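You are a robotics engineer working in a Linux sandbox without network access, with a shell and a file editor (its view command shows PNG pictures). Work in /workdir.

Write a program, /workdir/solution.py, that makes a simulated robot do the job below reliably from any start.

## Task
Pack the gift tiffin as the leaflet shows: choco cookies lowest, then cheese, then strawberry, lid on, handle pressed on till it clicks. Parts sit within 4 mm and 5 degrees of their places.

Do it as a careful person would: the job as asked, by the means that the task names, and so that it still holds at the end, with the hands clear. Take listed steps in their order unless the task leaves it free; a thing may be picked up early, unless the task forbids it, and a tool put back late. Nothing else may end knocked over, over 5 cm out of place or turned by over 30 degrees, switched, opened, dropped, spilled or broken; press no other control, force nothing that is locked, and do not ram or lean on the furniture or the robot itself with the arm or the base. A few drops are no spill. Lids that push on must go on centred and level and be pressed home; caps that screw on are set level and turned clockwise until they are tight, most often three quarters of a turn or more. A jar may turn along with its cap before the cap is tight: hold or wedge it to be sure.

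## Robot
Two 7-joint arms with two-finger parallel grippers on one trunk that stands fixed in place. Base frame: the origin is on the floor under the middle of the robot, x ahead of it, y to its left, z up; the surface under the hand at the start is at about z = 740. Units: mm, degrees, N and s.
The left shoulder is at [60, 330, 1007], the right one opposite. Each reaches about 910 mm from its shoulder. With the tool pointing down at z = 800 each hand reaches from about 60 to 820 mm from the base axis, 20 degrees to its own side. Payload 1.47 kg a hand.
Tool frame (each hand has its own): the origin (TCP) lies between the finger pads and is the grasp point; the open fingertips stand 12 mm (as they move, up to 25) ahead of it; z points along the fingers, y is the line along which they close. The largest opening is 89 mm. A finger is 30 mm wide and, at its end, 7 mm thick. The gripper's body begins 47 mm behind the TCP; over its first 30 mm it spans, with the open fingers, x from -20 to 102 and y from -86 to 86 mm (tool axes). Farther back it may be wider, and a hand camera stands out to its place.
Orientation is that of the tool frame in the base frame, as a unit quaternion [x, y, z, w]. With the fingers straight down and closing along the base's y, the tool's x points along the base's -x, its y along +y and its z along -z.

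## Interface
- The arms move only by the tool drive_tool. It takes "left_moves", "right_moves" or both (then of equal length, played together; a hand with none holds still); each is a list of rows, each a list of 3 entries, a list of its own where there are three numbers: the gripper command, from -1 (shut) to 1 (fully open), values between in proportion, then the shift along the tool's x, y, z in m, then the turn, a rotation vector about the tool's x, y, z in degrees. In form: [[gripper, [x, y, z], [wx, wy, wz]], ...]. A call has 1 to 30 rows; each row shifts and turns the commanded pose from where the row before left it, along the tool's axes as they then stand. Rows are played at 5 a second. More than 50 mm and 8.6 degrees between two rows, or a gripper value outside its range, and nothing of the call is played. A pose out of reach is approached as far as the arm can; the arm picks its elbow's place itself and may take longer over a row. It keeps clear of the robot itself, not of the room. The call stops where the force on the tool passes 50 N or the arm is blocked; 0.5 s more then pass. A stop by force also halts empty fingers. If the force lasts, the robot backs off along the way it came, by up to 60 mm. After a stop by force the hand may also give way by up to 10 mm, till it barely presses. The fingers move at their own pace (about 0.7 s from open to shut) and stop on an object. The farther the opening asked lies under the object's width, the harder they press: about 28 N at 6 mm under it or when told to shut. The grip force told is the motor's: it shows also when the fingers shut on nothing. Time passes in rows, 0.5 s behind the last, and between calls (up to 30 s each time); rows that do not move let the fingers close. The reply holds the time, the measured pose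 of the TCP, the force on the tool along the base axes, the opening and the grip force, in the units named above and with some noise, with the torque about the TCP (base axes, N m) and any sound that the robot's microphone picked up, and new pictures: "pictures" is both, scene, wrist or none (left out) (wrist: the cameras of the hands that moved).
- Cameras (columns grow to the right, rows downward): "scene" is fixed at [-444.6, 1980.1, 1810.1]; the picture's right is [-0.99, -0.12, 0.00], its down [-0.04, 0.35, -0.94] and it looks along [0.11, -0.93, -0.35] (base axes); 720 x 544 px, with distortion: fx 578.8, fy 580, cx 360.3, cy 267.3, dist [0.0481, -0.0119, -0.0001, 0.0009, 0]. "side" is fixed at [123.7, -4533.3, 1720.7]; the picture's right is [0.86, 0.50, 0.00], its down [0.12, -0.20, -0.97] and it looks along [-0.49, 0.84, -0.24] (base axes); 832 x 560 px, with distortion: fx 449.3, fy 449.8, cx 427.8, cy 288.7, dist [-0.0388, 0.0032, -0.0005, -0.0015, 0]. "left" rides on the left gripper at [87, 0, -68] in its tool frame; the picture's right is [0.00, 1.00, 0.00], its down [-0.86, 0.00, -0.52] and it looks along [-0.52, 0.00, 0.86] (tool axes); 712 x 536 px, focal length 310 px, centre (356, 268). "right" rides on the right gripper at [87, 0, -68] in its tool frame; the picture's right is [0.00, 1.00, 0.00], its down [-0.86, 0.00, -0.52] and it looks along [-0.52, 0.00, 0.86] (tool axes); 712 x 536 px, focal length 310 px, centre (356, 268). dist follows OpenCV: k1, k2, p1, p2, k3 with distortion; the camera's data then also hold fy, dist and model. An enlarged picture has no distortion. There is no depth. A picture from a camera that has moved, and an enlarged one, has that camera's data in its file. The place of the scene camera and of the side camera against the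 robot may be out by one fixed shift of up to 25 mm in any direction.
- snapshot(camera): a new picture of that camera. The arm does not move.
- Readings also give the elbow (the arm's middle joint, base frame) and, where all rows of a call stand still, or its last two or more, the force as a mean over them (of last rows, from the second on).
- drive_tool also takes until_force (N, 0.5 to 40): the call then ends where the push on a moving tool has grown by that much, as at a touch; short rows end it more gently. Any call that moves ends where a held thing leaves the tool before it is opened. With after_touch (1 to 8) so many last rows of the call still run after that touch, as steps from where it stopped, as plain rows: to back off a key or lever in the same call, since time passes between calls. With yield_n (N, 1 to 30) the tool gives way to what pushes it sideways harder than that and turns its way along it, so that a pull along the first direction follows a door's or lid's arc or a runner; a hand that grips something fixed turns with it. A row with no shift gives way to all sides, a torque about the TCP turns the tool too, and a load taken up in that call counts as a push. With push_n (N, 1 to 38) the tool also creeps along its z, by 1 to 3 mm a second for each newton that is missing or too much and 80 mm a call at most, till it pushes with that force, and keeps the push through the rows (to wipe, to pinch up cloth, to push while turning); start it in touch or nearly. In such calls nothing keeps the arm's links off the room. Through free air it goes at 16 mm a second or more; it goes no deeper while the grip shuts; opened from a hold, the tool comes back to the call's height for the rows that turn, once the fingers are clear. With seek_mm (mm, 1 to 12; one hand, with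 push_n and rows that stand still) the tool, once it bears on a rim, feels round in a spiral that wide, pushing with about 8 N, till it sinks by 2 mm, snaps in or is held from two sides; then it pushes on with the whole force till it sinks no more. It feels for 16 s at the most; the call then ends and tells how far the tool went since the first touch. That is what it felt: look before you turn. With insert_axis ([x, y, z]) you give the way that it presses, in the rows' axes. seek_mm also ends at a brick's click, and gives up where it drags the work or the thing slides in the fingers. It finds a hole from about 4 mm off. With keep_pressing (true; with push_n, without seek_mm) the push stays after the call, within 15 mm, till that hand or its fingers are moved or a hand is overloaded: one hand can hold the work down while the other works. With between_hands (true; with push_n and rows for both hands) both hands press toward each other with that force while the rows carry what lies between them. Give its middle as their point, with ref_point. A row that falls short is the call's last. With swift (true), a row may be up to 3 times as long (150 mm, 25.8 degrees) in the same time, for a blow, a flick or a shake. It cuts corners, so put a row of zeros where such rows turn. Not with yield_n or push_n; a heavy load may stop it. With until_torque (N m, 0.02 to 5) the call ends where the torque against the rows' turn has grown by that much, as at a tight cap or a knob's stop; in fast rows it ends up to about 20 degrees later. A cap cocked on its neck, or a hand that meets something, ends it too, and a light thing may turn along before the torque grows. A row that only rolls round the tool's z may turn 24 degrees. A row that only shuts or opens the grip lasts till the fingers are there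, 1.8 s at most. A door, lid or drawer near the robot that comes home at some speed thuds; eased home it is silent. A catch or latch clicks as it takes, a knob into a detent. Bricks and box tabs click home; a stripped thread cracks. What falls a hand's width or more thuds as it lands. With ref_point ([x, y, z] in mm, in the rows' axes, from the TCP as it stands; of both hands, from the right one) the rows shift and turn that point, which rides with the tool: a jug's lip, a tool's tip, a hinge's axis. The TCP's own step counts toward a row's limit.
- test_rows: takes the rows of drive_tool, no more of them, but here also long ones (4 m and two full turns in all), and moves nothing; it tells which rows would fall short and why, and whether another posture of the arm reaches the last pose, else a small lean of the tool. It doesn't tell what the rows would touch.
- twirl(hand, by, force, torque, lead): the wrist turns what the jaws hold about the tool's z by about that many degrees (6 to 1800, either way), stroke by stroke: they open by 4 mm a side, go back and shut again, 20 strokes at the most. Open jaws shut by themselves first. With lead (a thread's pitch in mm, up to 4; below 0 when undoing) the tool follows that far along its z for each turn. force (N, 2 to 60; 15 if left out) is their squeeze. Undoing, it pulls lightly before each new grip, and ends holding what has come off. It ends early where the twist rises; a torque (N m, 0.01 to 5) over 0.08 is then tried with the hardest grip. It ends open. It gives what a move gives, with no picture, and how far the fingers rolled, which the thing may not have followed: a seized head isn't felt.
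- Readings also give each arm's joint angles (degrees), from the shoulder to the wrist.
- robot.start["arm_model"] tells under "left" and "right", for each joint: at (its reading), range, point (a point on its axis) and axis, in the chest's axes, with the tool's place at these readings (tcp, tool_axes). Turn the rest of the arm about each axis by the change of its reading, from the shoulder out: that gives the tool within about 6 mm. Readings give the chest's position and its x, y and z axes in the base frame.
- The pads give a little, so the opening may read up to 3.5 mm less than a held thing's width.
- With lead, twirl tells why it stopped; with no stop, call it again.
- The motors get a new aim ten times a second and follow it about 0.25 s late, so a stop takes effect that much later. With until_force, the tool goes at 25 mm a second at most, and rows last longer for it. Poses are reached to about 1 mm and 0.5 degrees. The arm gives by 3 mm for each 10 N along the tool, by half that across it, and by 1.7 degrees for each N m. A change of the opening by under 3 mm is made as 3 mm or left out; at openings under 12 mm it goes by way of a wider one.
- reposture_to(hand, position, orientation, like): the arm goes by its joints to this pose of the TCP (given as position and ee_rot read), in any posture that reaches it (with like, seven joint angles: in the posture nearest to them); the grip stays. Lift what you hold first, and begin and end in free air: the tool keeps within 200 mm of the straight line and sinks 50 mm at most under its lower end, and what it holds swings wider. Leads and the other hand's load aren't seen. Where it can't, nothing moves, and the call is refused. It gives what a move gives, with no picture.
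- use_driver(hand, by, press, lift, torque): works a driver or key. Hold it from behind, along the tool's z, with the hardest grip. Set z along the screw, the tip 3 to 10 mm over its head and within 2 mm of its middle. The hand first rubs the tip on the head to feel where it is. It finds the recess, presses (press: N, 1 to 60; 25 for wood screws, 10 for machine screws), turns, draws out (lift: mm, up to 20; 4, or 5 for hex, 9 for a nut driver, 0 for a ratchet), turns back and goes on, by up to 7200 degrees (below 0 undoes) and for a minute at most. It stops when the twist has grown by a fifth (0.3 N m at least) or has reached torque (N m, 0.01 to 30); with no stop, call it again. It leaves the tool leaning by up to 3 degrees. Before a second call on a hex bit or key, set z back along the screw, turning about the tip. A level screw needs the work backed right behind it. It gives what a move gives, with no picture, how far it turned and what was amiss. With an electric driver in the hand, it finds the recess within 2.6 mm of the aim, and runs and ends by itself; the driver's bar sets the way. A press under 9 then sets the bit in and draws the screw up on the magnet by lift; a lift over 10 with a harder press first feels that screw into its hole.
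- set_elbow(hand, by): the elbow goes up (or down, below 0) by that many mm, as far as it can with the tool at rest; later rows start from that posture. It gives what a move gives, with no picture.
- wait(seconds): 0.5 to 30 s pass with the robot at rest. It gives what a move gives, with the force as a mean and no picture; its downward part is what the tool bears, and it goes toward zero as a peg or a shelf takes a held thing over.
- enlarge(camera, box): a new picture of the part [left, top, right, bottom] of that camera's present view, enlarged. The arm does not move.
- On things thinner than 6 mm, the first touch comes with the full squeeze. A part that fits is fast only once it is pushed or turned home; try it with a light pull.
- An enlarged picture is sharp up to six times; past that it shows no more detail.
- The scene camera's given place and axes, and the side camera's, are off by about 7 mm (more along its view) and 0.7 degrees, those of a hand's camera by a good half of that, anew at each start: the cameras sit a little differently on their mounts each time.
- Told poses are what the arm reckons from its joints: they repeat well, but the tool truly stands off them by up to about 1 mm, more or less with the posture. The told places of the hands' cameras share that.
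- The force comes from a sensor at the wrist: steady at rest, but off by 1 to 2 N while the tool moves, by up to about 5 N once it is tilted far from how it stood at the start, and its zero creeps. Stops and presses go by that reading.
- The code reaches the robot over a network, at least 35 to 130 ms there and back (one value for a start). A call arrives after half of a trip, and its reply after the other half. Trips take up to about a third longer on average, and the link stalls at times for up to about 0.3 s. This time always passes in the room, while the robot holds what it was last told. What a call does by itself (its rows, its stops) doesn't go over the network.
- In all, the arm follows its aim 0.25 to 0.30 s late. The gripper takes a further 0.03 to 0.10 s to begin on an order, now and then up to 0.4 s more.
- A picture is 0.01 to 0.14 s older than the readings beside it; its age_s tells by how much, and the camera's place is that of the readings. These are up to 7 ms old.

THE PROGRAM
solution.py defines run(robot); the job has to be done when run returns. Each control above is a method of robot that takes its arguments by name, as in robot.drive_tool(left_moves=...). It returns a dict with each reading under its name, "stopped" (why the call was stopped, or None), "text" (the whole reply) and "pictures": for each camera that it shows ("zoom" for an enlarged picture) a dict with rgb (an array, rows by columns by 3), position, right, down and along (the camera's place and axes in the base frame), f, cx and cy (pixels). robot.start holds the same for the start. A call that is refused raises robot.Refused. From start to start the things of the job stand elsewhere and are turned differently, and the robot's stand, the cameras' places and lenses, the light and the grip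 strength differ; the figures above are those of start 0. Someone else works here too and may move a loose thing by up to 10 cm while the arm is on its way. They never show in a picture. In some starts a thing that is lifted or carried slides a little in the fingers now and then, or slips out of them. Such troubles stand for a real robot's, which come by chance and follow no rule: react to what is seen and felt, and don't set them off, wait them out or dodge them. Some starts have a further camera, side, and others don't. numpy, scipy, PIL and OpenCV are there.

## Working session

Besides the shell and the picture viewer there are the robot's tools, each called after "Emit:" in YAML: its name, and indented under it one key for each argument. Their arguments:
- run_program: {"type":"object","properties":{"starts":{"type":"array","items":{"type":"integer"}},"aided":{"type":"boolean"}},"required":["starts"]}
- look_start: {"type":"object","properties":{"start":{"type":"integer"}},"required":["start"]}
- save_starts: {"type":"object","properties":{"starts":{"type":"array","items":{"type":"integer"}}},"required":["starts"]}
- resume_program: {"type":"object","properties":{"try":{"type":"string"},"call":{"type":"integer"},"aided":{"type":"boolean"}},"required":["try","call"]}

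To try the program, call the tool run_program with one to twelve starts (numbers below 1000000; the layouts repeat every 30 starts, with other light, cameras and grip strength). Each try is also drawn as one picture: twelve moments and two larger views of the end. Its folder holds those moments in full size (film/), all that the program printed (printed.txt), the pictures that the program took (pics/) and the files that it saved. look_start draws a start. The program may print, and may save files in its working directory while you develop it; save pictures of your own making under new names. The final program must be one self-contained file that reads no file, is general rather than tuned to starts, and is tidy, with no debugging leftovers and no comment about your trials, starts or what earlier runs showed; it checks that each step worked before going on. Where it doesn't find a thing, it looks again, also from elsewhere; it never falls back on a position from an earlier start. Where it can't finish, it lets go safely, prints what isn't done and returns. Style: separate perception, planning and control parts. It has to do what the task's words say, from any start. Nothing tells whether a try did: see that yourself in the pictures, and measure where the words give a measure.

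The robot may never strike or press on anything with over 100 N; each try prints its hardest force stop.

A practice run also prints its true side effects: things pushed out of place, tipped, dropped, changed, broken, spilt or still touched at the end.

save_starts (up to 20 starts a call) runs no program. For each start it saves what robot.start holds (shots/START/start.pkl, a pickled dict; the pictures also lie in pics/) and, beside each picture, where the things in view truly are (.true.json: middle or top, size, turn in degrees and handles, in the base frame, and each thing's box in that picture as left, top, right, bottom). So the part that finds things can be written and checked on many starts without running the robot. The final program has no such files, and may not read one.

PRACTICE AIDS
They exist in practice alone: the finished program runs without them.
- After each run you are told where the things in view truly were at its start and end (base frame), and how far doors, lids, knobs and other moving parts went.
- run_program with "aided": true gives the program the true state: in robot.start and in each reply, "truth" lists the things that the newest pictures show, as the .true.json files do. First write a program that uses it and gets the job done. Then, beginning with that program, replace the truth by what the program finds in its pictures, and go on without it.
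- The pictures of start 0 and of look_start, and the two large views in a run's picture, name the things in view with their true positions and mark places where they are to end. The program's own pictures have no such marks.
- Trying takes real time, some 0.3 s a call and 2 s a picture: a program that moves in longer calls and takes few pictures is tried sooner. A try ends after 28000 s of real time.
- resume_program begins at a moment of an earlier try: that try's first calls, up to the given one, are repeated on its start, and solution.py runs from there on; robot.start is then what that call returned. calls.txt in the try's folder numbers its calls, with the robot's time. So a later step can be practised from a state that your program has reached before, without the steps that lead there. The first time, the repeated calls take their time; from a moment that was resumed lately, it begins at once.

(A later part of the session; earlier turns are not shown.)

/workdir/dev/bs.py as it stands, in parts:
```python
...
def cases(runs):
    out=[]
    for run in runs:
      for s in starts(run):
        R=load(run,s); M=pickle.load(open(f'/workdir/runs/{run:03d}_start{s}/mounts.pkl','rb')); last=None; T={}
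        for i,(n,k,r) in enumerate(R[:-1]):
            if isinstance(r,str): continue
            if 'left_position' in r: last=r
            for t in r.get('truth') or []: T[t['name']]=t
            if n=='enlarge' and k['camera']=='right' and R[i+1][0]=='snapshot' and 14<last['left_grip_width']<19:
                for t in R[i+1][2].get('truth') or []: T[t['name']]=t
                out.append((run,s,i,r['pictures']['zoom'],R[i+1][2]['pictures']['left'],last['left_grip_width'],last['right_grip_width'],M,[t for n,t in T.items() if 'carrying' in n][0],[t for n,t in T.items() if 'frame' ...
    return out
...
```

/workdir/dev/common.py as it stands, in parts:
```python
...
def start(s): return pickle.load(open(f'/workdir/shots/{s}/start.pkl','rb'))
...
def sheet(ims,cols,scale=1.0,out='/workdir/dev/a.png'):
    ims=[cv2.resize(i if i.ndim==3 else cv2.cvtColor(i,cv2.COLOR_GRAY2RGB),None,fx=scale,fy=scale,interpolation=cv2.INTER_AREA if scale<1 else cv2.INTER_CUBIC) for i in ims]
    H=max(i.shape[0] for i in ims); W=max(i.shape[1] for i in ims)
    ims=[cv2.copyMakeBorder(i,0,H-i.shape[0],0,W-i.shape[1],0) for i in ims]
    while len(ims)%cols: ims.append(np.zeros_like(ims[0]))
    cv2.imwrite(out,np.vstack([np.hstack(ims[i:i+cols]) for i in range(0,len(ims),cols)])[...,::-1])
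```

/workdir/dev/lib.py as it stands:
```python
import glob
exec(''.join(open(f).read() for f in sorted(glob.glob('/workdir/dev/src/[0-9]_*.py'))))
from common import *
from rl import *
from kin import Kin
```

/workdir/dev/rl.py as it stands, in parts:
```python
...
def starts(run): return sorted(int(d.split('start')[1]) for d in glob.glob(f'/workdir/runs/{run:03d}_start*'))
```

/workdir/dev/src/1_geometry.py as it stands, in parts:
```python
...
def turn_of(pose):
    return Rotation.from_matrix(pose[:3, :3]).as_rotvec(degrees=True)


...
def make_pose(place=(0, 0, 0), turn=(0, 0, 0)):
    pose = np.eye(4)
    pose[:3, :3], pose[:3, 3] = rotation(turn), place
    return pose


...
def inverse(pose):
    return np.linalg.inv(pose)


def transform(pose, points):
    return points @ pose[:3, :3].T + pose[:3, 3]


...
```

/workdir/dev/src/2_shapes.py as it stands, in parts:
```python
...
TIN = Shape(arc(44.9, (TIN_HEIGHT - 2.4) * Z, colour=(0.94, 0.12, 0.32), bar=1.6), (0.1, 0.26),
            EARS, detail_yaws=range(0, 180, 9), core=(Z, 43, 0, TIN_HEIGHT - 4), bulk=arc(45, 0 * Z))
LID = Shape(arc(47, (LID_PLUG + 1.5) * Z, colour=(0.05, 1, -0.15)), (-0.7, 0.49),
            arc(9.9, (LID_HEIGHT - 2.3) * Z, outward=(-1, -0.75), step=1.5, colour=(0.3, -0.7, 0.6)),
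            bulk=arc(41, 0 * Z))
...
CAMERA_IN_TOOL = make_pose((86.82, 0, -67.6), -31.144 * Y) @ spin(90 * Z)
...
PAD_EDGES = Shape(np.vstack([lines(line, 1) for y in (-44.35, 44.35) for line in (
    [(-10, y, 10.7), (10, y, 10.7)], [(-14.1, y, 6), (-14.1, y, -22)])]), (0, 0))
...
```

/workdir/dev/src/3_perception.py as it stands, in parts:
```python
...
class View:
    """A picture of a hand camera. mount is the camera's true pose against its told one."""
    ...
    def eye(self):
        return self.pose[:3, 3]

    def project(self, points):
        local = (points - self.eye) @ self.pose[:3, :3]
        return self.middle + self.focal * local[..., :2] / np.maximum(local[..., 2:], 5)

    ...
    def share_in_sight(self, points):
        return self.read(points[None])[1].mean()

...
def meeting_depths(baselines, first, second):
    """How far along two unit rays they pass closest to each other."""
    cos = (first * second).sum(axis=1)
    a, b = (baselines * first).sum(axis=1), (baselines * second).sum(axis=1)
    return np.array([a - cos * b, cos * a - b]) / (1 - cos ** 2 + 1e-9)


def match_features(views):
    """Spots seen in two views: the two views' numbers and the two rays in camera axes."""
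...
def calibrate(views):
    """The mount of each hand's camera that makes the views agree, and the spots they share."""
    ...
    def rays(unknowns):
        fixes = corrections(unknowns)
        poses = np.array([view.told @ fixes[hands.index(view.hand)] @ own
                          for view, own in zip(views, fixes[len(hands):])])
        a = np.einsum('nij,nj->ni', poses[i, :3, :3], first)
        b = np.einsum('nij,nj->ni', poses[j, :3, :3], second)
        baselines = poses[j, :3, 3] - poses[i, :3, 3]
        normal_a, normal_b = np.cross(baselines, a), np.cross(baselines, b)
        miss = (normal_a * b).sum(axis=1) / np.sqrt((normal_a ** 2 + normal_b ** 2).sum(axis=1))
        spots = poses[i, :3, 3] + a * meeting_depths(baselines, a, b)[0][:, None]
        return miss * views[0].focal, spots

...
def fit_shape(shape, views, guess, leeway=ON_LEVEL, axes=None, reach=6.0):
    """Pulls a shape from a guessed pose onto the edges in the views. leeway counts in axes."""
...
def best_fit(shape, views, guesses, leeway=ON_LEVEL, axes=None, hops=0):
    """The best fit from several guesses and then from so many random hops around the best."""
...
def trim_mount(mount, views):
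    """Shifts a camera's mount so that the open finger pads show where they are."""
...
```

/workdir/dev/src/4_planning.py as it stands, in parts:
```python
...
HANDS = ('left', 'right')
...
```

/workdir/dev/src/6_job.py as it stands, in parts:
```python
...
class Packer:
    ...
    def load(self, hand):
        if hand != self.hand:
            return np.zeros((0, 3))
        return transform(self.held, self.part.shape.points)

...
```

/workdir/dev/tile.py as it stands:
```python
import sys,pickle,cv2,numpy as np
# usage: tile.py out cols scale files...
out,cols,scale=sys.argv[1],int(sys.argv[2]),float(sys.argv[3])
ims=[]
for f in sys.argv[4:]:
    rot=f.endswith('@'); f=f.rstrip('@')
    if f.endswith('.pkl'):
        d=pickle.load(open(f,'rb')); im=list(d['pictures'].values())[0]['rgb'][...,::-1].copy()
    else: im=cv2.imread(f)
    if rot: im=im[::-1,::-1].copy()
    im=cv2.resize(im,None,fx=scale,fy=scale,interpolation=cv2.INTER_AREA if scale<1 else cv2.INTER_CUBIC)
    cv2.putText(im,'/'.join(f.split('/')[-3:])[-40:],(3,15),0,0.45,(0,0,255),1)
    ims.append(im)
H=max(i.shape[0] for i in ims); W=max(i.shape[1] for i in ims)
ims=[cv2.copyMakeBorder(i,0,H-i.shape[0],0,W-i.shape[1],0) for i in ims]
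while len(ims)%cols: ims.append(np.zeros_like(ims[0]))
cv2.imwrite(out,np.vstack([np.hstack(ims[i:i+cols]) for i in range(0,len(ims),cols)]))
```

```bash
cd /workdir/dev; R=/workdir/runs/017_start60; python tile.py /tmp/t.png 2 1 $R/o023_follow.jpg $R/o027_held0.jpg $R/o030_held0.jpg $R/o045_held0.jpg; R=/workdir/runs/017_start55;  python tile.py /tmp/t2.png 2 0.8 $R/o284_locate.jpg $R/o289_follow.jpg; cat common.py rl.py; cat bh.py
```

```text
import json,pickle,numpy as np
def truth(s):
    T={}
    for c in ['scene','left','right','side']:
        try: d=json.load(open(f'/workdir/shots/{s}/pics/000_{c}.true.json'))
        except Exception: continue
        for t in d['things']:
            T[(t['name'],tuple(t['centre']))]=t
    return list(T.values())
def start(s): return pickle.load(open(f'/workdir/shots/{s}/start.pkl','rb'))
def proj(p,X):
    X=np.asarray(X,float)-np.asarray(p['position'])
    z=X@np.asarray(p['along'])
    return np.stack([p['cx']+p['f']*(X@np.asarray(p['right']))/z,p['cy']+p['f']*(X@np.asarray(p['down']))/z],-1)
import glob,cv2
np.set_printoptions(suppress=True,precision=2,linewidth=170)
def data(s,run='*'): return pickle.load(open(sorted(glob.glob(f'/workdir/runs/{run}_start{s}/data.pkl'))[-1],'rb'))
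def sheet(ims,cols,scale=1.0,out='/workdir/dev/a.png'):
    ims=[cv2.resize(i if i.ndim==3 else cv2.cvtColor(i,cv2.COLOR_GRAY2RGB),None,fx=scale,fy=scale,interpolation=cv2.INTER_AREA if scale<1 else cv2.INTER_CUBIC) for i in ims]
    H=max(i.shape[0] for i in ims); W=max(i.shape[1] for i in ims)
    ims=[cv2.copyMakeBorder(i,0,H-i.shape[0],0,W-i.shape[1],0) for i in ims]
    while len(ims)%cols: ims.append(np.zeros_like(ims[0]))
    cv2.imwrite(out,np.vstack([np.hstack(ims[i:i+cols]) for i in range(0,len(ims),cols)])[...,::-1])
import pickle,glob,sys,numpy as np
def load(run,s):
    out=[]
    with open(f'/workdir/runs/{run:03d}_start{s}/rec.pkl','rb') as f:
        while True:
            try: out.append(pickle.load(f))
            except EOFError: return out
def starts(run): return sorted(int(d.split('start')[1]) for d in glob.glob(f'/workdir/runs/{run:03d}_start*'))
from lib import *
import sys,os
def cases(runs):
    out=[]
    for run in runs:
      for s in starts(run):
        R=load(run,s); M=pickle.load(open(f'/workdir/runs/{run:03d}_start{s}/mounts.pkl','rb')); last=None
        for i,(n,k,r) in enumerate(R):
            if isinstance(r,str): continue
            if 'left_position' in r: last=r
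            if n=='snapshot' and k['camera']=='left' and last['left_gripper_force']>4:
                w=last['left_grip_width']; v=View(r['pictures']['left'],'left',w,M['left'])
                t=min(r['truth'],key=lambda t:np.linalg.norm(t['centre']-v.tool[:3,3]-[0,0,-20]))
                out.append((run,s,i,r['pictures']['left'],w,M['left'],t))
    return out
if __name__=='__main__':
  if not os.path.exists('held.pkl'): pickle.dump(cases([12,13]),open('held.pkl','wb'))
  C=pickle.load(open('held.pkl','rb')); E={}
  for run,s,i,p,w,M,t in C:
    v=View(p,'left',w,M); c=transform(inverse(v.tool),np.array(t['centre']))
    if 'enamel tin' in t['name']: S,h,key=TIN,22.5,'tin'; exp=shift(0,43.5*np.sign(c[1]),TIN_HEIGHT-27+fingertip(5))@FINGERS_DOWN
    elif 'cookie' in t['name']: key=t['name'].split()[0]; S,h=COOKIES[key],13.7; exp=shift(z=7+fingertip(53.5))@FINGERS_DOWN
    elif 'lid' in t['name']: S,h,key=LID,16.5,'lid'; exp=shift(z=42.5)@FINGERS_DOWN
    else: continue
    if key not in sys.argv[1]: continue
    exp=shift(z=.7)@exp
    if len(sys.argv)>2:
        g=np.random.default_rng(i); exp=shift(z=14)@make_pose((0 if S is TIN else g.uniform(-5,5),0,g.uniform(-7,7)),g.uniform(-6,6)*Y*(S in (TIN,LID)))@shift(z=-14)@exp
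    f=measure_held(S,[v],exp); e=transform(f.pose,h*Z)-c; P=v.tool@f.pose
    row=np.r_[e,wrap(2*(heading(P[:,0])-t['yaw']))/2*(S is TIN),tilt_of(P)-t['tilt'],f.main,f.details]
    E.setdefault(key,[]).append(row)
    if np.abs(row[:5]).max()>2: print(run,s,i,key,row,'true-nominal',c-transform(exp,h*Z))
  for k,A in E.items(): print(k,len(A),np.mean(A,0),np.std(A,0),np.min(A,0)[-2:])
```

View /tmp/t.png

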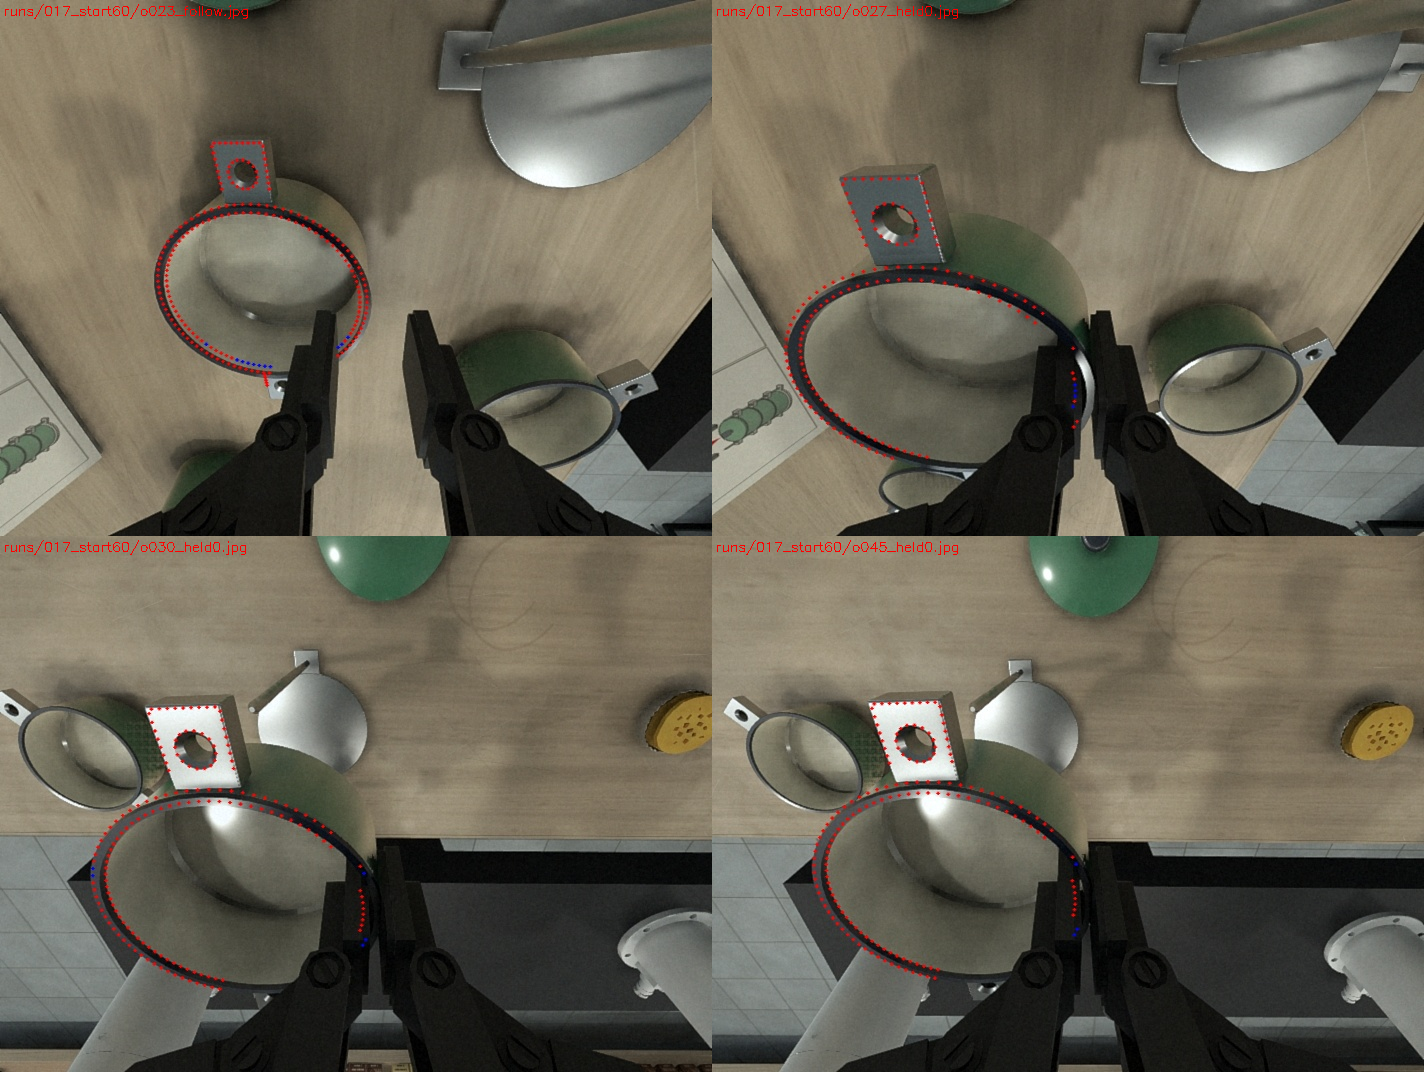

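View /tmp/t2.png

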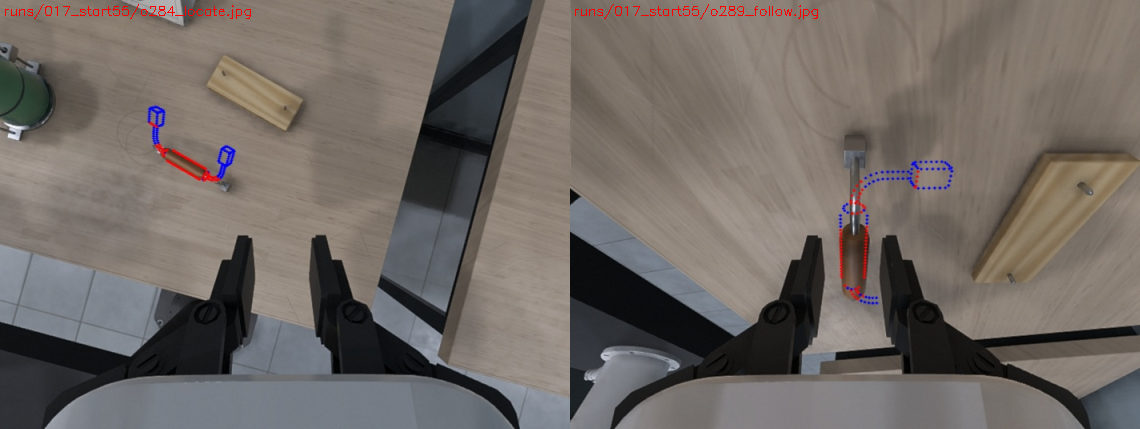

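```bash
cd /workdir/dev; cat > bc.py <<'EOF'
from lib import *
import sys
from multiprocessing import Pool
def one(a):
    run,s=a
    R=load(run,s); shots=[]
    for n,k,r in R:
        if n=='snapshot' and len(shots)<10: shots.append((r['pictures'][k['camera']],k['camera']))
    M,spots=calibrate([View(p,h,88.8,np.eye(4)) for p,h in shots])
    out=''
    for h in HANDS:
        own=[View(p,hh,88.8,M[hh]) for p,hh in shots if hh==h]
        T=trim_mount(M[h],own)
        f=lambda m:(CAMERA_IN_TOOL[:3,:3]@m[:3,3])
        offs=[]
        for view in own:
            fit=fit_shape(PAD_EDGES,[view],view.tool,np.repeat((0.5,0.05),3),view.tool,2); offs.append(np.r_[(inverse(view.tool)@fit.pose)[:3,3],fit.main])
        out+=f'{run} {s} {h} cal {f(M[h])} {turn_of(M[h])} trim {f(T)-f(M[h])} sd {np.std(offs,0)} main {np.median(offs,0)[3]:.2f} n{len(spots)}\n'
    return out
if __name__=='__main__':
    with Pool(6) as p:
        for o in p.map(one,[(r,s) for r in (15,17) for s in starts(r)]): print(o,end='')
EOF
nproc; python bc.py | grep left
```

```text
2
15 37 left cal [-3.62 -0.17  3.28] [-0.4  -0.02 -0.23] trim [-0.59 -0.11 -0.09] sd [0.08 0.11 0.08 0.01] main 0.97 n786
15 38 left cal [-3.32  1.06 -3.86] [ 0.08 -0.32 -0.11] trim [-0.17  0.08  0.71] sd [0.1  0.11 0.29 0.01] main 0.96 n729
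15 45 left cal [ 7.73 -0.03 -7.22] [ 0.05  0.18 -0.41] trim [-0.25  0.37  0.64] sd [0.11 0.08 0.12 0.01] main 0.97 n665
15 46 left cal [3.1  0.6  6.74] [ 0.23 -0.15  0.38] trim [ 0.23 -0.05  0.02] sd [0.06 0.07 0.11 0.01] main 0.98 n537
15 47 left cal [ 1.02 -1.49 -4.86] [-0.19 -0.14  0.05] trim [ 0.33 -0.13  0.47] sd [0.06 0.07 0.14 0.01] main 0.97 n621
15 48 left cal [-2.03  1.25  0.21] [-0.1  -0.3   0.46] trim [-0.47  0.36  0.72] sd [0.06 0.04 0.07 0.01] main 0.99 n732
15 49 left cal [ 4.64 -0.47 -3.74] [0.14 0.17 0.45] trim [ 0.18  0.53 -0.79] sd [0.09 0.04 0.03 0.01] main 0.98 n726
15 50 left cal [2.28 4.42 0.98] [-0.08 -0.07  0.08] trim [-0.24  0.42  0.37] sd [0.06 0.05 0.09 0.01] main 0.99 n784
15 51 left cal [-0.95 -0.95  2.04] [ 0.07 -0.38  0.01] trim [-0.14 -1.43  0.7 ] sd [0.1  0.06 0.07 0.01] main 0.98 n726
15 52 left cal [-2.09  0.58  3.01] [-0.15  0.04  0.02] trim [ 0.23 -0.42  0.26] sd [0.06 0.04 0.06 0.01] main 0.98 n664
15 53 left cal [ 0.28  0.23 -2.11] [-0.25 -0.11  0.11] trim [-0.5   1.63 -1.13] sd [0.05 0.07 0.04 0.02] main 0.93 n619
15 54 left cal [-2.83 -0.57  6.05] [ 0.06 -0.17 -0.53] trim [ 0.18 -0.23  0.37] sd [0.04 0.03 0.03 0.01] main 0.98 n571
17 45 left cal [ 7.37 -0.01 -7.33] [ 0.1   0.21 -0.45] trim [-0.05  0.23  0.65] sd [0.09 0.07 0.12 0.01] main 0.96 n682
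17 55 left cal [-3.82  0.13  4.24] [ 0.21 -0.09  0.27] trim [-0.24  0.28  0.8 ] sd [0.08 0.09 0.15 0.01] main 0.98 n696
17 56 left cal [-1.65  3.63  2.79] [0.1  0.25 0.09] trim [-0.35  0.65 -0.74] sd [0.02 0.03 0.05 0.01] main 0.98 n547
17 57 left cal [ 2.47 -2.82 -5.68] [-0.34 -0.06 -0.43] trim [-0.4   0.46 -0.41] sd [0.07 0.05 0.04 0.01] main 0.98 n712
17 58 left cal [ 0.38 -0.12  2.37] [-0.1  -0.08 -0.52] trim [-0.18  0.52 -0.37] sd [0.09 0.06 0.03 0.02] main 0.99 n794
17 59 left cal [ 0.58  3.31 -1.  ] [ 0.3  -0.32 -0.54] trim [-0.84  1.   -1.08] sd [0.06 0.04 0.03 0.01] main 0.95 n644
17 60 left cal [-2.69 -1.62 -0.16] [ 0.34 -0.43 -0.23] trim [ 0.01 -0.4  -0.14] sd [0.11 0.25 0.13 0.07] main 0.49 n585
17 61 left cal [-0.12  4.88 -2.17] [-0.17  0.51  0.31] trim [ 0.03  0.67 -1.02] sd [0.1  0.04 0.02 0.02] main 0.98 n927
17 62 left cal [-2.27  2.02 -3.05] [-0.52 -0.18 -0.47] trim [ 0.2  -0.53  0.38] sd [0.06 0.05 0.03 0.01] main 0.98 n900
17 63 left cal [4.59 0.43 5.13] [-0.37  0.16  0.18] trim [-0.33  0.14 -0.29] sd [0.04 0.05 0.05 0.01] main 0.99 n780
17 64 left cal [-2.87 -1.95  0.56] [ 0.29 -0.29  0.07] trim [-0.2   0.23  0.12] sd [0.05 0.07 0.13 0.01] main 0.98 n680
17 66 left cal [-2.83  0.62  1.05] [0.27 0.22 0.45] trim [-0.09  0.28  0.83] sd [0.06 0.07 0.08 0.01] main 0.97 n768
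```

```bash
cd /workdir/dev; cat > t1.py <<'EOF'
from lib import *
R=load(17,60); shots=[]
for n,k,r in R:
    if 'left_position' in r: last=r
    if n=='snapshot' and len(shots)<10:
        shots.append((r['pictures'][k['camera']],k['camera'])); print(k, last['left_grip_width'],last['right_grip_width'], r['pictures'][k['camera']].get('age_s'), r['pictures'][k['camera']]['f'], np.array(r['pictures'][k['camera']]['position']))
vs=[View(p,h,88.8,np.eye(4)) for p,h in shots]
i,j,a,b=match_features(vs)
import collections
print(collections.Counter(zip(i.tolist(),j.tolist())))
M,spots=calibrate(vs)
ims=[]
for h in HANDS:
    own=[View(p,hh,88.8,M[hh]) for p,hh in shots if hh==h]
    for view in own:
        view.open[:]=1
        fit=fit_shape(PAD_EDGES,[view],view.tool,np.repeat((2,0.05),3),view.tool,4); print(h,(inverse(view.tool)@fit.pose)[:3,3],fit.main)
    im=view.rgb.copy()
    for u in view.project(transform(view.tool,PAD_EDGES.points)): cv2.circle(im,tuple((u*16).astype(int)),10,(255,0,0),-1,cv2.LINE_AA,4)
    ims.append(im[260:480,170:540])
sheet(ims,2,1.8,'/tmp/t.png')
EOF
python t1.py
```

```text
{'camera': 'left'} 88.9 88.9 0.038 309.6 [ 430.   363.3 1168. ]
{'camera': 'right'} 88.9 88.9 0.044 309.6 [ 414.    25.5 1167.8]
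{'camera': 'left'} 88.9 88.9 0.03 309.6 [ 585.2  449.2 1200.7]
{'camera': 'right'} 88.9 88.9 0.028 309.6 [ 585.   -50.3 1200.7]
{'camera': 'left'} 88.9 88.9 0.024 309.6 [ 430.4  486.6 1167.8]
{'camera': 'right'} 88.9 88.9 0.033 309.6 [ 429.3 -257.3 1168.1]
{'camera': 'left'} 88.9 88.9 0.029 309.6 [ 566.   413.9 1128.7]
{'camera': 'right'} 88.9 88.9 0.037 309.6 [ 566.3 -264.6 1128.6]
{'camera': 'left'} 88.9 88.9 0.044 309.6 [ 486.9  329.5 1148.3]
{'camera': 'right'} 88.9 88.9 0.053 309.6 [ 487.4 -150.1 1147.6]
Counter({(5, 7): 74, (7, 9): 69, (0, 2): 54, (2, 4): 51, (0, 4): 50, (5, 9): 49, (1, 3): 44, (1, 5): 36, (3, 5): 34, (3, 7): 32, (4, 5): 29, (0, 8): 28, (1, 7): 28, (1, 9): 27, (2, 3): 26, (3, 9): 25, (2, 6): 24, (6, 8): 24, (4, 6): 23, (3, 4): 15, (4, 8): 15, (4, 9): 14, (1, 4): 10, (2, 8): 10, (6, 7): 10, (6, 9): 10, (0, 6): 8, (2, 7): 8, (5, 6): 8, (0, 3): 7, (1, 6): 7, (0, 5): 6, (2, 5): 6, (3, 6): 6, (5, 8): 6, (0, 7): 5, (8, 9): 5, (1, 2): 4, (3, 8): 4, (4, 7): 4, (0, 9): 2, (1, 8): 2, (7, 8): 2, (2, 9): 1})
left [-1.07  3.69 -2.9 ] 0.92964766535493
left [-1.03  3.6  -3.06] 0.9598487621347398
left [3.62 1.34 0.5 ] 0.7269892676627568
left [0.56 0.5  2.41] 0.6927196305212301
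left [-5.42  2.01 -0.79] 0.8140312540561226
right [-0.62  0.76  0.67] 0.9921880044523533
right [-0.67  0.8   0.7 ] 0.9821305858992811
right [-0.59  0.73  0.73] 0.9866582796939666
right [-0.56  0.72  0.77] 0.9818963377169063
right [-0.61  0.79  0.74] 0.9797174597144411
```

View /tmp/t.png

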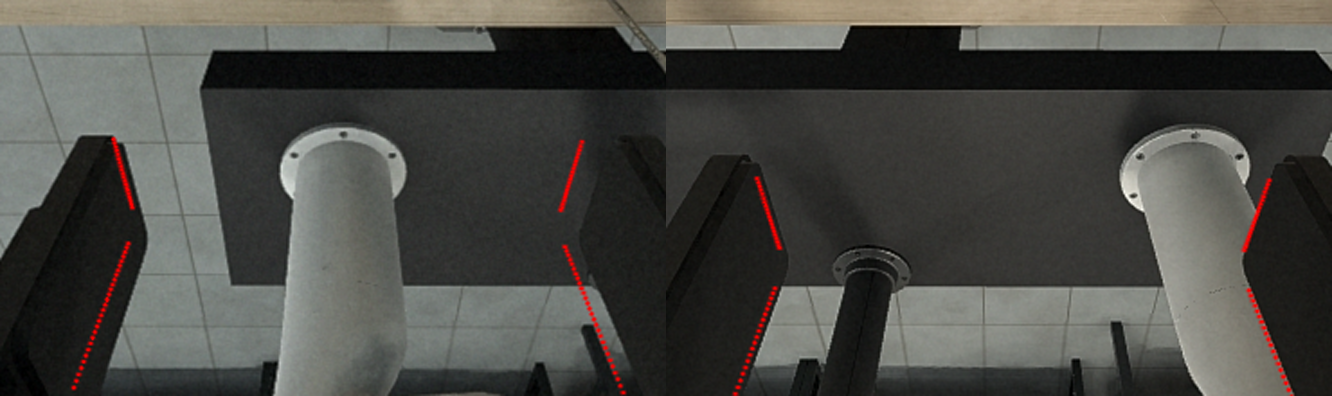

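```bash
cd /workdir/dev; cat > t1.py <<'EOF'
from lib import *
import sys,time
def cal(views,tols,nf,own=(0.5,0.05),verbose=False):
    i, j, first, second = MF
    hands = sorted({view.hand for view in views})
    leeway = np.array([(4, 4, 4, 0.4, 0.4, 0.4)] * len(hands)
                      + [np.repeat(own,3)] * len(views))
    def corrections(unknowns):
        return [make_pose(row[:3], row[3:]) for row in unknowns.reshape(-1, 6) * leeway]
    def rays(unknowns):
        fixes = corrections(unknowns)
        poses = np.array([view.told @ fixes[hands.index(view.hand)] @ own
                          for view, own in zip(views, fixes[len(hands):])])
        a = np.einsum('nij,nj->ni', poses[i, :3, :3], first)
        b = np.einsum('nij,nj->ni', poses[j, :3, :3], second)
        baselines = poses[j, :3, 3] - poses[i, :3, 3]
        normal_a, normal_b = np.cross(baselines, a), np.cross(baselines, b)
        miss = (normal_a * b).sum(axis=1) / np.sqrt((normal_a ** 2 + normal_b ** 2).sum(axis=1))
        spots = poses[i, :3, 3] + a * meeting_depths(baselines, a, b)[0][:, None]
        return miss * views[0].focal, spots
    def residuals(unknowns, tolerance):
        miss = rays(unknowns)[0] / tolerance
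        return np.r_[np.sign(miss) * np.sqrt(np.log1p(miss ** 2)) * tolerance / 0.4, unknowns]
    unknowns = np.zeros(leeway.size)
    for tolerance in tols:
        r = least_squares(residuals, unknowns, args=(tolerance,), max_nfev=nf); unknowns=r.x
        miss, spots = rays(unknowns)
        print(tolerance,r.nfev,r.cost,(np.abs(miss)<0.8).sum(),len(miss),CAMERA_IN_TOOL[:3,:3]@(unknowns[:3]*4),unknowns[3:6]*.4)
    if verbose:
        print(unknowns.reshape(-1,6))
        import collections
        for k in sorted(set(zip(i.tolist(),j.tolist()))):
            m=(i==k[0])&(j==k[1]); print(k,m.sum(),(np.abs(miss[m])<0.8).sum(),end='; ')
        print()
R=load(17,60); shots=[]
for n,k,r in R:
    if n=='snapshot' and len(shots)<10: shots.append((r['pictures'][k['camera']],k['camera']))
vs=[View(p,h,88.8,np.eye(4)) for p,h in shots]
MF=match_features(vs)
cal(vs,(2.4,0.6),15,verbose=True); cal(vs,(8,2.4,1.2,.6),60,verbose=True)
i,j,a,b=MF
for k in [(0,2),(2,4),(0,4)]:
    m=(i==k[0])&(j==k[1]); print(k,(np.linalg.norm(a[m]-b[m],axis=1)<0.02).sum())
sheet([v.rgb for v in vs[::2]],3,0.6,'/tmp/t.png')
EOF
python t1.py
```

```text
2.4 11 5563.8478580719475 588 902 [-2.25 -1.32  0.52] [ 0.32 -0.45 -0.12]
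0.6 14 1207.7136025892412 585 902 [-2.69 -1.62 -0.16] [ 0.34 -0.43 -0.23]
[[-0.41  0.6   0.31  0.85 -1.07 -0.56]
 [-0.49 -0.74  2.63 -0.13 -0.35 -0.45]
 [ 1.04 -1.3   1.18 -0.12 -0.64 -1.21]
 [-0.14  0.12 -0.45  0.49 -0.41  0.45]
 [-1.79 -0.07 -0.9  -0.4  -0.2   0.1 ]
 [ 0.21  0.15 -0.12 -0.82 -0.17 -0.66]
 [ 1.33  2.11 -0.21  0.77 -0.65  1.03]
 [ 0.23 -0.72  0.56  0.56 -0.11 -0.23]
 [-0.15 -0.91 -0.1   0.5   1.    0.6 ]
 [-0.41  0.08  0.38 -0.56  0.5  -0.28]
 [-0.48  0.25  0.06 -0.65  0.36 -0.58]
 [ 0.06  0.28 -0.04  0.31  0.15  0.65]]
(0, 2) 54 41; (0, 3) 7 5; (0, 4) 50 34; (0, 5) 6 5; (0, 6) 8 5; (0, 7) 5 0; (0, 8) 28 17; (0, 9) 2 1; (1, 2) 4 3; (1, 3) 44 30; (1, 4) 10 4; (1, 5) 36 26; (1, 6) 7 6; (1, 7) 28 14; (1, 8) 2 1; (1, 9) 27 19; (2, 3) 26 14; (2, 4) 51 35; (2, 5) 6 3; (2, 6) 24 17; (2, 7) 8 3; (2, 8) 10 6; (2, 9) 1 1; (3, 4) 15 4; (3, 5) 34 26; (3, 6) 6 1; (3, 7) 32 28; (3, 8) 4 3; (3, 9) 25 13; (4, 5) 29 23; (4, 6) 23 16; (4, 7) 4 1; (4, 8) 15 3; (4, 9) 14 3; (5, 6) 8 4; (5, 7) 74 53; (5, 8) 6 1; (5, 9) 49 39; (6, 7) 10 3; (6, 8) 24 17; (6, 9) 10 4; (7, 8) 2 0; (7, 9) 69 51; (8, 9) 5 2; 
8 10 11908.807646462496 548 902 [-2.79 -0.63  1.78] [ 0.42 -0.48 -0.07]
2.4 10 5563.847858112711 588 902 [-2.25 -1.32  0.52] [ 0.32 -0.45 -0.12]
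1.2 12 2754.551982447223 586 902 [-2.45 -1.59  0.09] [ 0.32 -0.43 -0.18]
0.6 13 1207.7136035402987 585 902 [-2.69 -1.62 -0.16] [ 0.34 -0.43 -0.23]
[[-0.41  0.6   0.31  0.85 -1.07 -0.56]
 [-0.49 -0.74  2.63 -0.13 -0.35 -0.45]
 [ 1.04 -1.3   1.18 -0.12 -0.64 -1.21]
 [-0.14  0.12 -0.45  0.49 -0.41  0.45]
 [-1.79 -0.07 -0.9  -0.4  -0.2   0.1 ]
 [ 0.21  0.15 -0.12 -0.82 -0.17 -0.66]
 [ 1.33  2.11 -0.21  0.77 -0.65  1.03]
 [ 0.23 -0.72  0.56  0.56 -0.11 -0.23]
 [-0.15 -0.91 -0.1   0.5   1.    0.6 ]
 [-0.41  0.08  0.38 -0.56  0.5  -0.28]
 [-0.48  0.25  0.06 -0.65  0.36 -0.58]
 [ 0.06  0.28 -0.04  0.31  0.15  0.65]]
(0, 2) 54 41; (0, 3) 7 5; (0, 4) 50 34; (0, 5) 6 5; (0, 6) 8 5; (0, 7) 5 0; (0, 8) 28 17; (0, 9) 2 1; (1, 2) 4 3; (1, 3) 44 30; (1, 4) 10 4; (1, 5) 36 26; (1, 6) 7 6; (1, 7) 28 14; (1, 8) 2 1; (1, 9) 27 19; (2, 3) 26 14; (2, 4) 51 35; (2, 5) 6 3; (2, 6) 24 17; (2, 7) 8 3; (2, 8) 10 6; (2, 9) 1 1; (3, 4) 15 4; (3, 5) 34 26; (3, 6) 6 1; (3, 7) 32 28; (3, 8) 4 3; (3, 9) 25 13; (4, 5) 29 23; (4, 6) 23 16; (4, 7) 4 1; (4, 8) 15 3; (4, 9) 14 3; (5, 6) 8 4; (5, 7) 74 53; (5, 8) 6 1; (5, 9) 49 39; (6, 7) 10 3; (6, 8) 24 17; (6, 9) 10 4; (7, 8) 2 0; (7, 9) 69 51; (8, 9) 5 2; 
(0, 2) 5
(2, 4) 0
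(0, 4) 0
```

View /tmp/t.png

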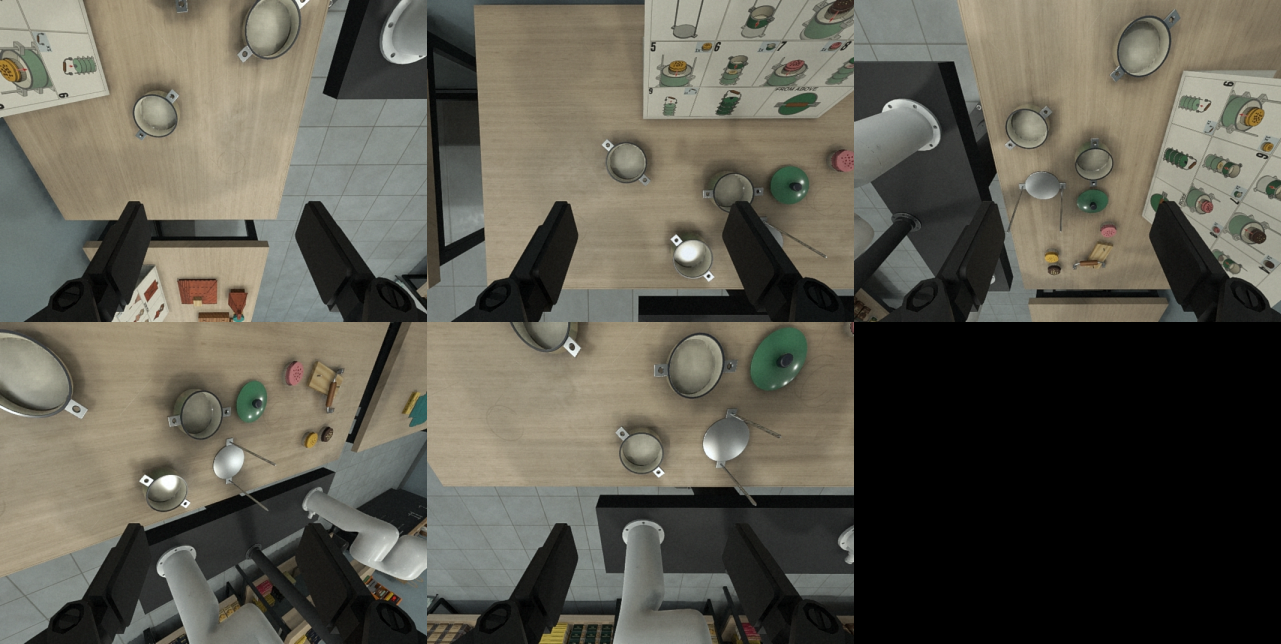

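```bash
cd /workdir/dev; cat > bc.py <<'EOF'
from lib import *
import sys
from multiprocessing import Pool
def cal(views,MF,start,lee):
    i, j, first, second = MF
    hands = sorted({view.hand for view in views})
    leeway = np.array([np.repeat((lee,0.4),3)] * len(hands) + [np.repeat((0.5,0.05),3)] * len(views))
    def corrections(unknowns):
        return [make_pose(row[:3], row[3:]) for row in unknowns.reshape(-1, 6) * leeway]
    P=inverse(CAMERA_IN_TOOL)
    def rays(unknowns):
        fixes = corrections(unknowns)
        poses = np.array([view.tool @ fixes[hands.index(view.hand)] @ CAMERA_IN_TOOL@ start[view.hand] @ own for view, own in zip(views, fixes[len(hands):])])
        a = np.einsum('nij,nj->ni', poses[i, :3, :3], first)
        b = np.einsum('nij,nj->ni', poses[j, :3, :3], second)
        baselines = poses[j, :3, 3] - poses[i, :3, 3]
        normal_a, normal_b = np.cross(baselines, a), np.cross(baselines, b)
        miss = (normal_a * b).sum(axis=1) / np.sqrt((normal_a ** 2 + normal_b ** 2).sum(axis=1))
        return miss * views[0].focal
    def residuals(unknowns, tolerance):
        miss = rays(unknowns) / tolerance
        return np.r_[np.sign(miss) * np.sqrt(np.log1p(miss ** 2)) * tolerance / 0.4, unknowns]
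    unknowns = np.zeros(leeway.size)
    for tolerance in (2.4,.6):
        unknowns = least_squares(residuals, unknowns, args=(tolerance,), max_nfev=15).x
    return {h:P@f@CAMERA_IN_TOOL@start[h] for h,f in zip(hands,corrections(unknowns))}
def pads(mount,views,hops):
    for view in views:
        view.open[:] = 1; view.pose=CAMERA_IN_TOOL@mount
    fit=best_fit(PAD_EDGES,views,[np.eye(4)],(5,5,5,0,0,0),hops=hops)
    return inverse(CAMERA_IN_TOOL)@inverse(fit.pose)@CAMERA_IN_TOOL@mount,fit.main
def one(a):
    run,s=a
    R=load(run,s); shots=[]; tests=[]
    for n,k,r in R:
        if isinstance(r,str): continue
        if 'left_position' in r: last=r
        if n=='snapshot':
            h=k['camera']
            if len(shots)<10: shots.append((r['pictures'][h],h))
            elif last[h+'_gripper_force']<4: tests.append((r['pictures'][h],h,last[h+'_grip_width'],r['truth']))
    I=dict.fromkeys(HANDS,np.eye(4))
    vs=[View(p,h,88.8,np.eye(4)) for p,h in shots]; MF=match_features(vs)
    own=lambda h,M:[View(p,hh,88.8,M[hh]) for p,hh in shots if hh==h]
    A=cal(vs,MF,I,4); A={h:trim_mount(A[h],own(h,A)) for h in HANDS}
    pp={h:pads(I[h],own(h,I),20) for h in HANDS}; B0={h:pp[h][0] for h in HANDS}
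    B=cal(vs,MF,B0,0.15); C=cal(vs,MF,B0,0.5)
    E=[]
    for M in (A,B,C):
        e=[]
        for p,h,w,T in tests:
            v=View(p,h,w,M[h])
            for t in T:
                S=TIN if 'enamel' in t['name'] else LID if 'lid' in t['name'] else None
                if S is None or t['centre'][2]>764: continue
                pose=make_pose((*t['centre'][:2],740),t['yaw']*Z)
                if v.share_in_sight(transform(pose,S.points))<0.75 or np.linalg.norm((v.tool[:3,3]-pose[:3,3])[:2])>90: continue
                f=fit_shape(S,[v],pose)
                if f.good: e.append((f.pose-pose)[:2,3])
        E.append(np.array(e))
    f=lambda m:(CAMERA_IN_TOOL[:3,:3]@m[:3,3])
    return run,s,[np.sqrt((e**2).sum(1).mean()) for e in E],[np.sqrt(((e-e.mean(0))**2).sum(1).mean()) for e in E],f"pads {pp['left'][1]:.2f} {pp['right'][1]:.2f} B-A {f(B['left'])-f(A['left'])} {turn_of(B['left'])-turn_of(A['left'])} r {f(B['right'])-f(A['right'])}"
if __name__=='__main__':
    with Pool(2) as p:
        O=p.map(one,[(r,s) for r in (15,17) for s in starts(r)])
    for run,s,e,d,t in O: print(run,s,np.array(e),np.array(d),t)
    print(np.mean([o[2] for o in O],0),np.mean([o[3] for o in O],0))
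EOF
time OMP_NUM_THREADS=1 python bc.py
```

```text
15 37 [0.9  1.01 1.08] [0.5  0.55 0.51] pads 0.96 0.97 B-A [-0.12  0.03 -0.06] [ 0.04  0.02 -0.03] r [ 0.1  -0.19 -0.09]
15 38 [1.59 1.54 1.57] [0.85 0.74 0.82] pads 0.95 0.97 B-A [-0.   -0.08  0.34] [ 0.    0.01 -0.  ] r [0.02 0.15 0.06]
15 45 [1.55 1.6  1.5 ] [0.66 0.69 0.58] pads 0.95 0.97 B-A [-0.13  0.1   0.26] [ 0.    0.   -0.03] r [0.06 0.01 0.28]
15 46 [0.79 1.1  1.25] [0.65 0.82 1.21] pads 0.96 0.80 B-A [-0.07  0.57  0.26] [ 0.01 -0.24  0.21] r [-13.71   8.84   8.78]
15 47 [0.68 0.63 0.8 ] [0.57 0.46 0.63] pads 0.97 0.98 B-A [ 0.23 -0.15  0.2 ] [-0.06  0.06  0.02] r [ 0.08 -0.35 -0.28]
15 48 [0.45 0.49 0.49] [0.37 0.37 0.38] pads 0.97 0.93 B-A [-0.06 -0.3   0.01] [ 0.02  0.03 -0.01] r [ 0.06  0.15 -0.23]
15 49 [0.66 0.64 0.66] [0.54 0.54 0.59] pads 0.94 0.99 B-A [ 0.13 -0.04 -0.26] [-0.01 -0.02 -0.02] r [ 0.07  0.   -0.14]
15 50 [0.69 0.74 0.84] [0.65 0.66 0.66] pads 0.99 0.97 B-A [-0.03 -0.1   0.03] [ 0.01 -0.   -0.02] r [0.01 0.11 0.08]
15 51 [1.24 1.18 1.31] [0.93 0.84 0.98] pads 0.97 0.99 B-A [-0.1  -0.32  0.28] [0.02 0.13 0.03] r [-0.02 -0.04 -0.01]
15 52 [1.08 1.03 1.08] [0.54 0.52 0.62] pads 0.98 0.97 B-A [ 0.11 -0.02  0.12] [-0.03  0.03  0.02] r [ 0.05  0.03 -0.11]
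15 53 [1.19 1.13 0.97] [0.95 1.01 0.85] pads 0.98 0.96 B-A [-0.35  0.02 -0.77] [ 0.08 -0.11 -0.08] r [ 0.05 -0.03 -0.  ]
15 54 [0.73 0.79 0.84] [0.55 0.5  0.52] pads 0.95 0.96 B-A [0.03 0.09 0.18] [-0.02  0.02  0.02] r [-0.02  0.17 -0.1 ]
17 45 [1.45 1.49 1.43] [0.72 0.73 0.69] pads 0.95 0.98 B-A [-0.06  0.15  0.29] [-0.01  0.   -0.02] r [0.08 0.05 0.12]
17 55 [0.63 0.71 0.81] [0.52 0.55 0.6 ] pads 0.97 0.98 B-A [-0.05 -0.2   0.11] [-0.01  0.04 -0.02] r [ 0.12  0.06 -0.06]
17 56 [0.72 0.72 0.73] [0.61 0.68 0.69] pads 0.98 0.96 B-A [-0.12  0.02 -0.27] [ 0.04 -0.02 -0.04] r [ 0.12  0.29 -0.06]
17 57 [0.41 0.44 0.29] [0.36 0.4  0.28] pads 0.96 0.97 B-A [-0.04  0.02 -0.25] [ 0.02 -0.   -0.03] r [ 0.15 -0.08 -0.23]
17 58 [1.   1.   0.87] [0.81 0.83 0.65] pads 0.93 0.99 B-A [-0.09  0.05 -0.18] [ 0.02 -0.03 -0.05] r [0.19 0.13 0.07]
17 59 [0.96 1.06 0.86] [0.46 0.84 0.67] pads 0.90 0.98 B-A [-0.59  0.27 -1.09] [ 0.14 -0.11 -0.09] r [ 0.02 -0.15 -0.1 ]
17 60 [2.71 0.72 1.62] [1.07 0.6  0.71] pads 0.98 0.99 B-A [ 1.42 -4.03  3.67] [-0.19  0.41  0.14] r [ 0.15 -0.08 -0.07]
17 61 [1.87 1.91 1.7 ] [1.06 1.18 1.06] pads 0.93 0.96 B-A [ 0.03  0.08 -0.68] [ 0.01 -0.04 -0.03] r [ 0.16  0.03 -0.24]
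17 62 [0.96 0.87 0.96] [0.84 0.8  0.92] pads 0.96 0.99 B-A [0.13 0.02 0.09] [-0.02  0.03  0.02] r [0.05 0.06 0.05]
17 63 [0.59 0.62 0.55] [0.57 0.6  0.54] pads 0.97 0.96 B-A [-0.06  0.01 -0.13] [ 0.04 -0.01 -0.01] r [ 0.01 -0.09  0.02]
17 64 [0.58 0.59 0.53] [0.47 0.46 0.43] pads 0.97 0.97 B-A [-0.13 -0.09  0.04] [ 0.02 -0.01 -0.02] r [-0.06 -0.05  0.17]
17 66 [0.78 0.78 0.82] [0.49 0.48 0.51] pads 0.93 0.99 B-A [ 0.01 -0.21  0.09] [-0.01  0.04  0.02] r [-0.02 -0.13 -0.12]
[1.01 0.95 0.98] [0.66 0.66 0.67]
real	1m5.489s
user	2m1.675s
sys	0m6.056s
```

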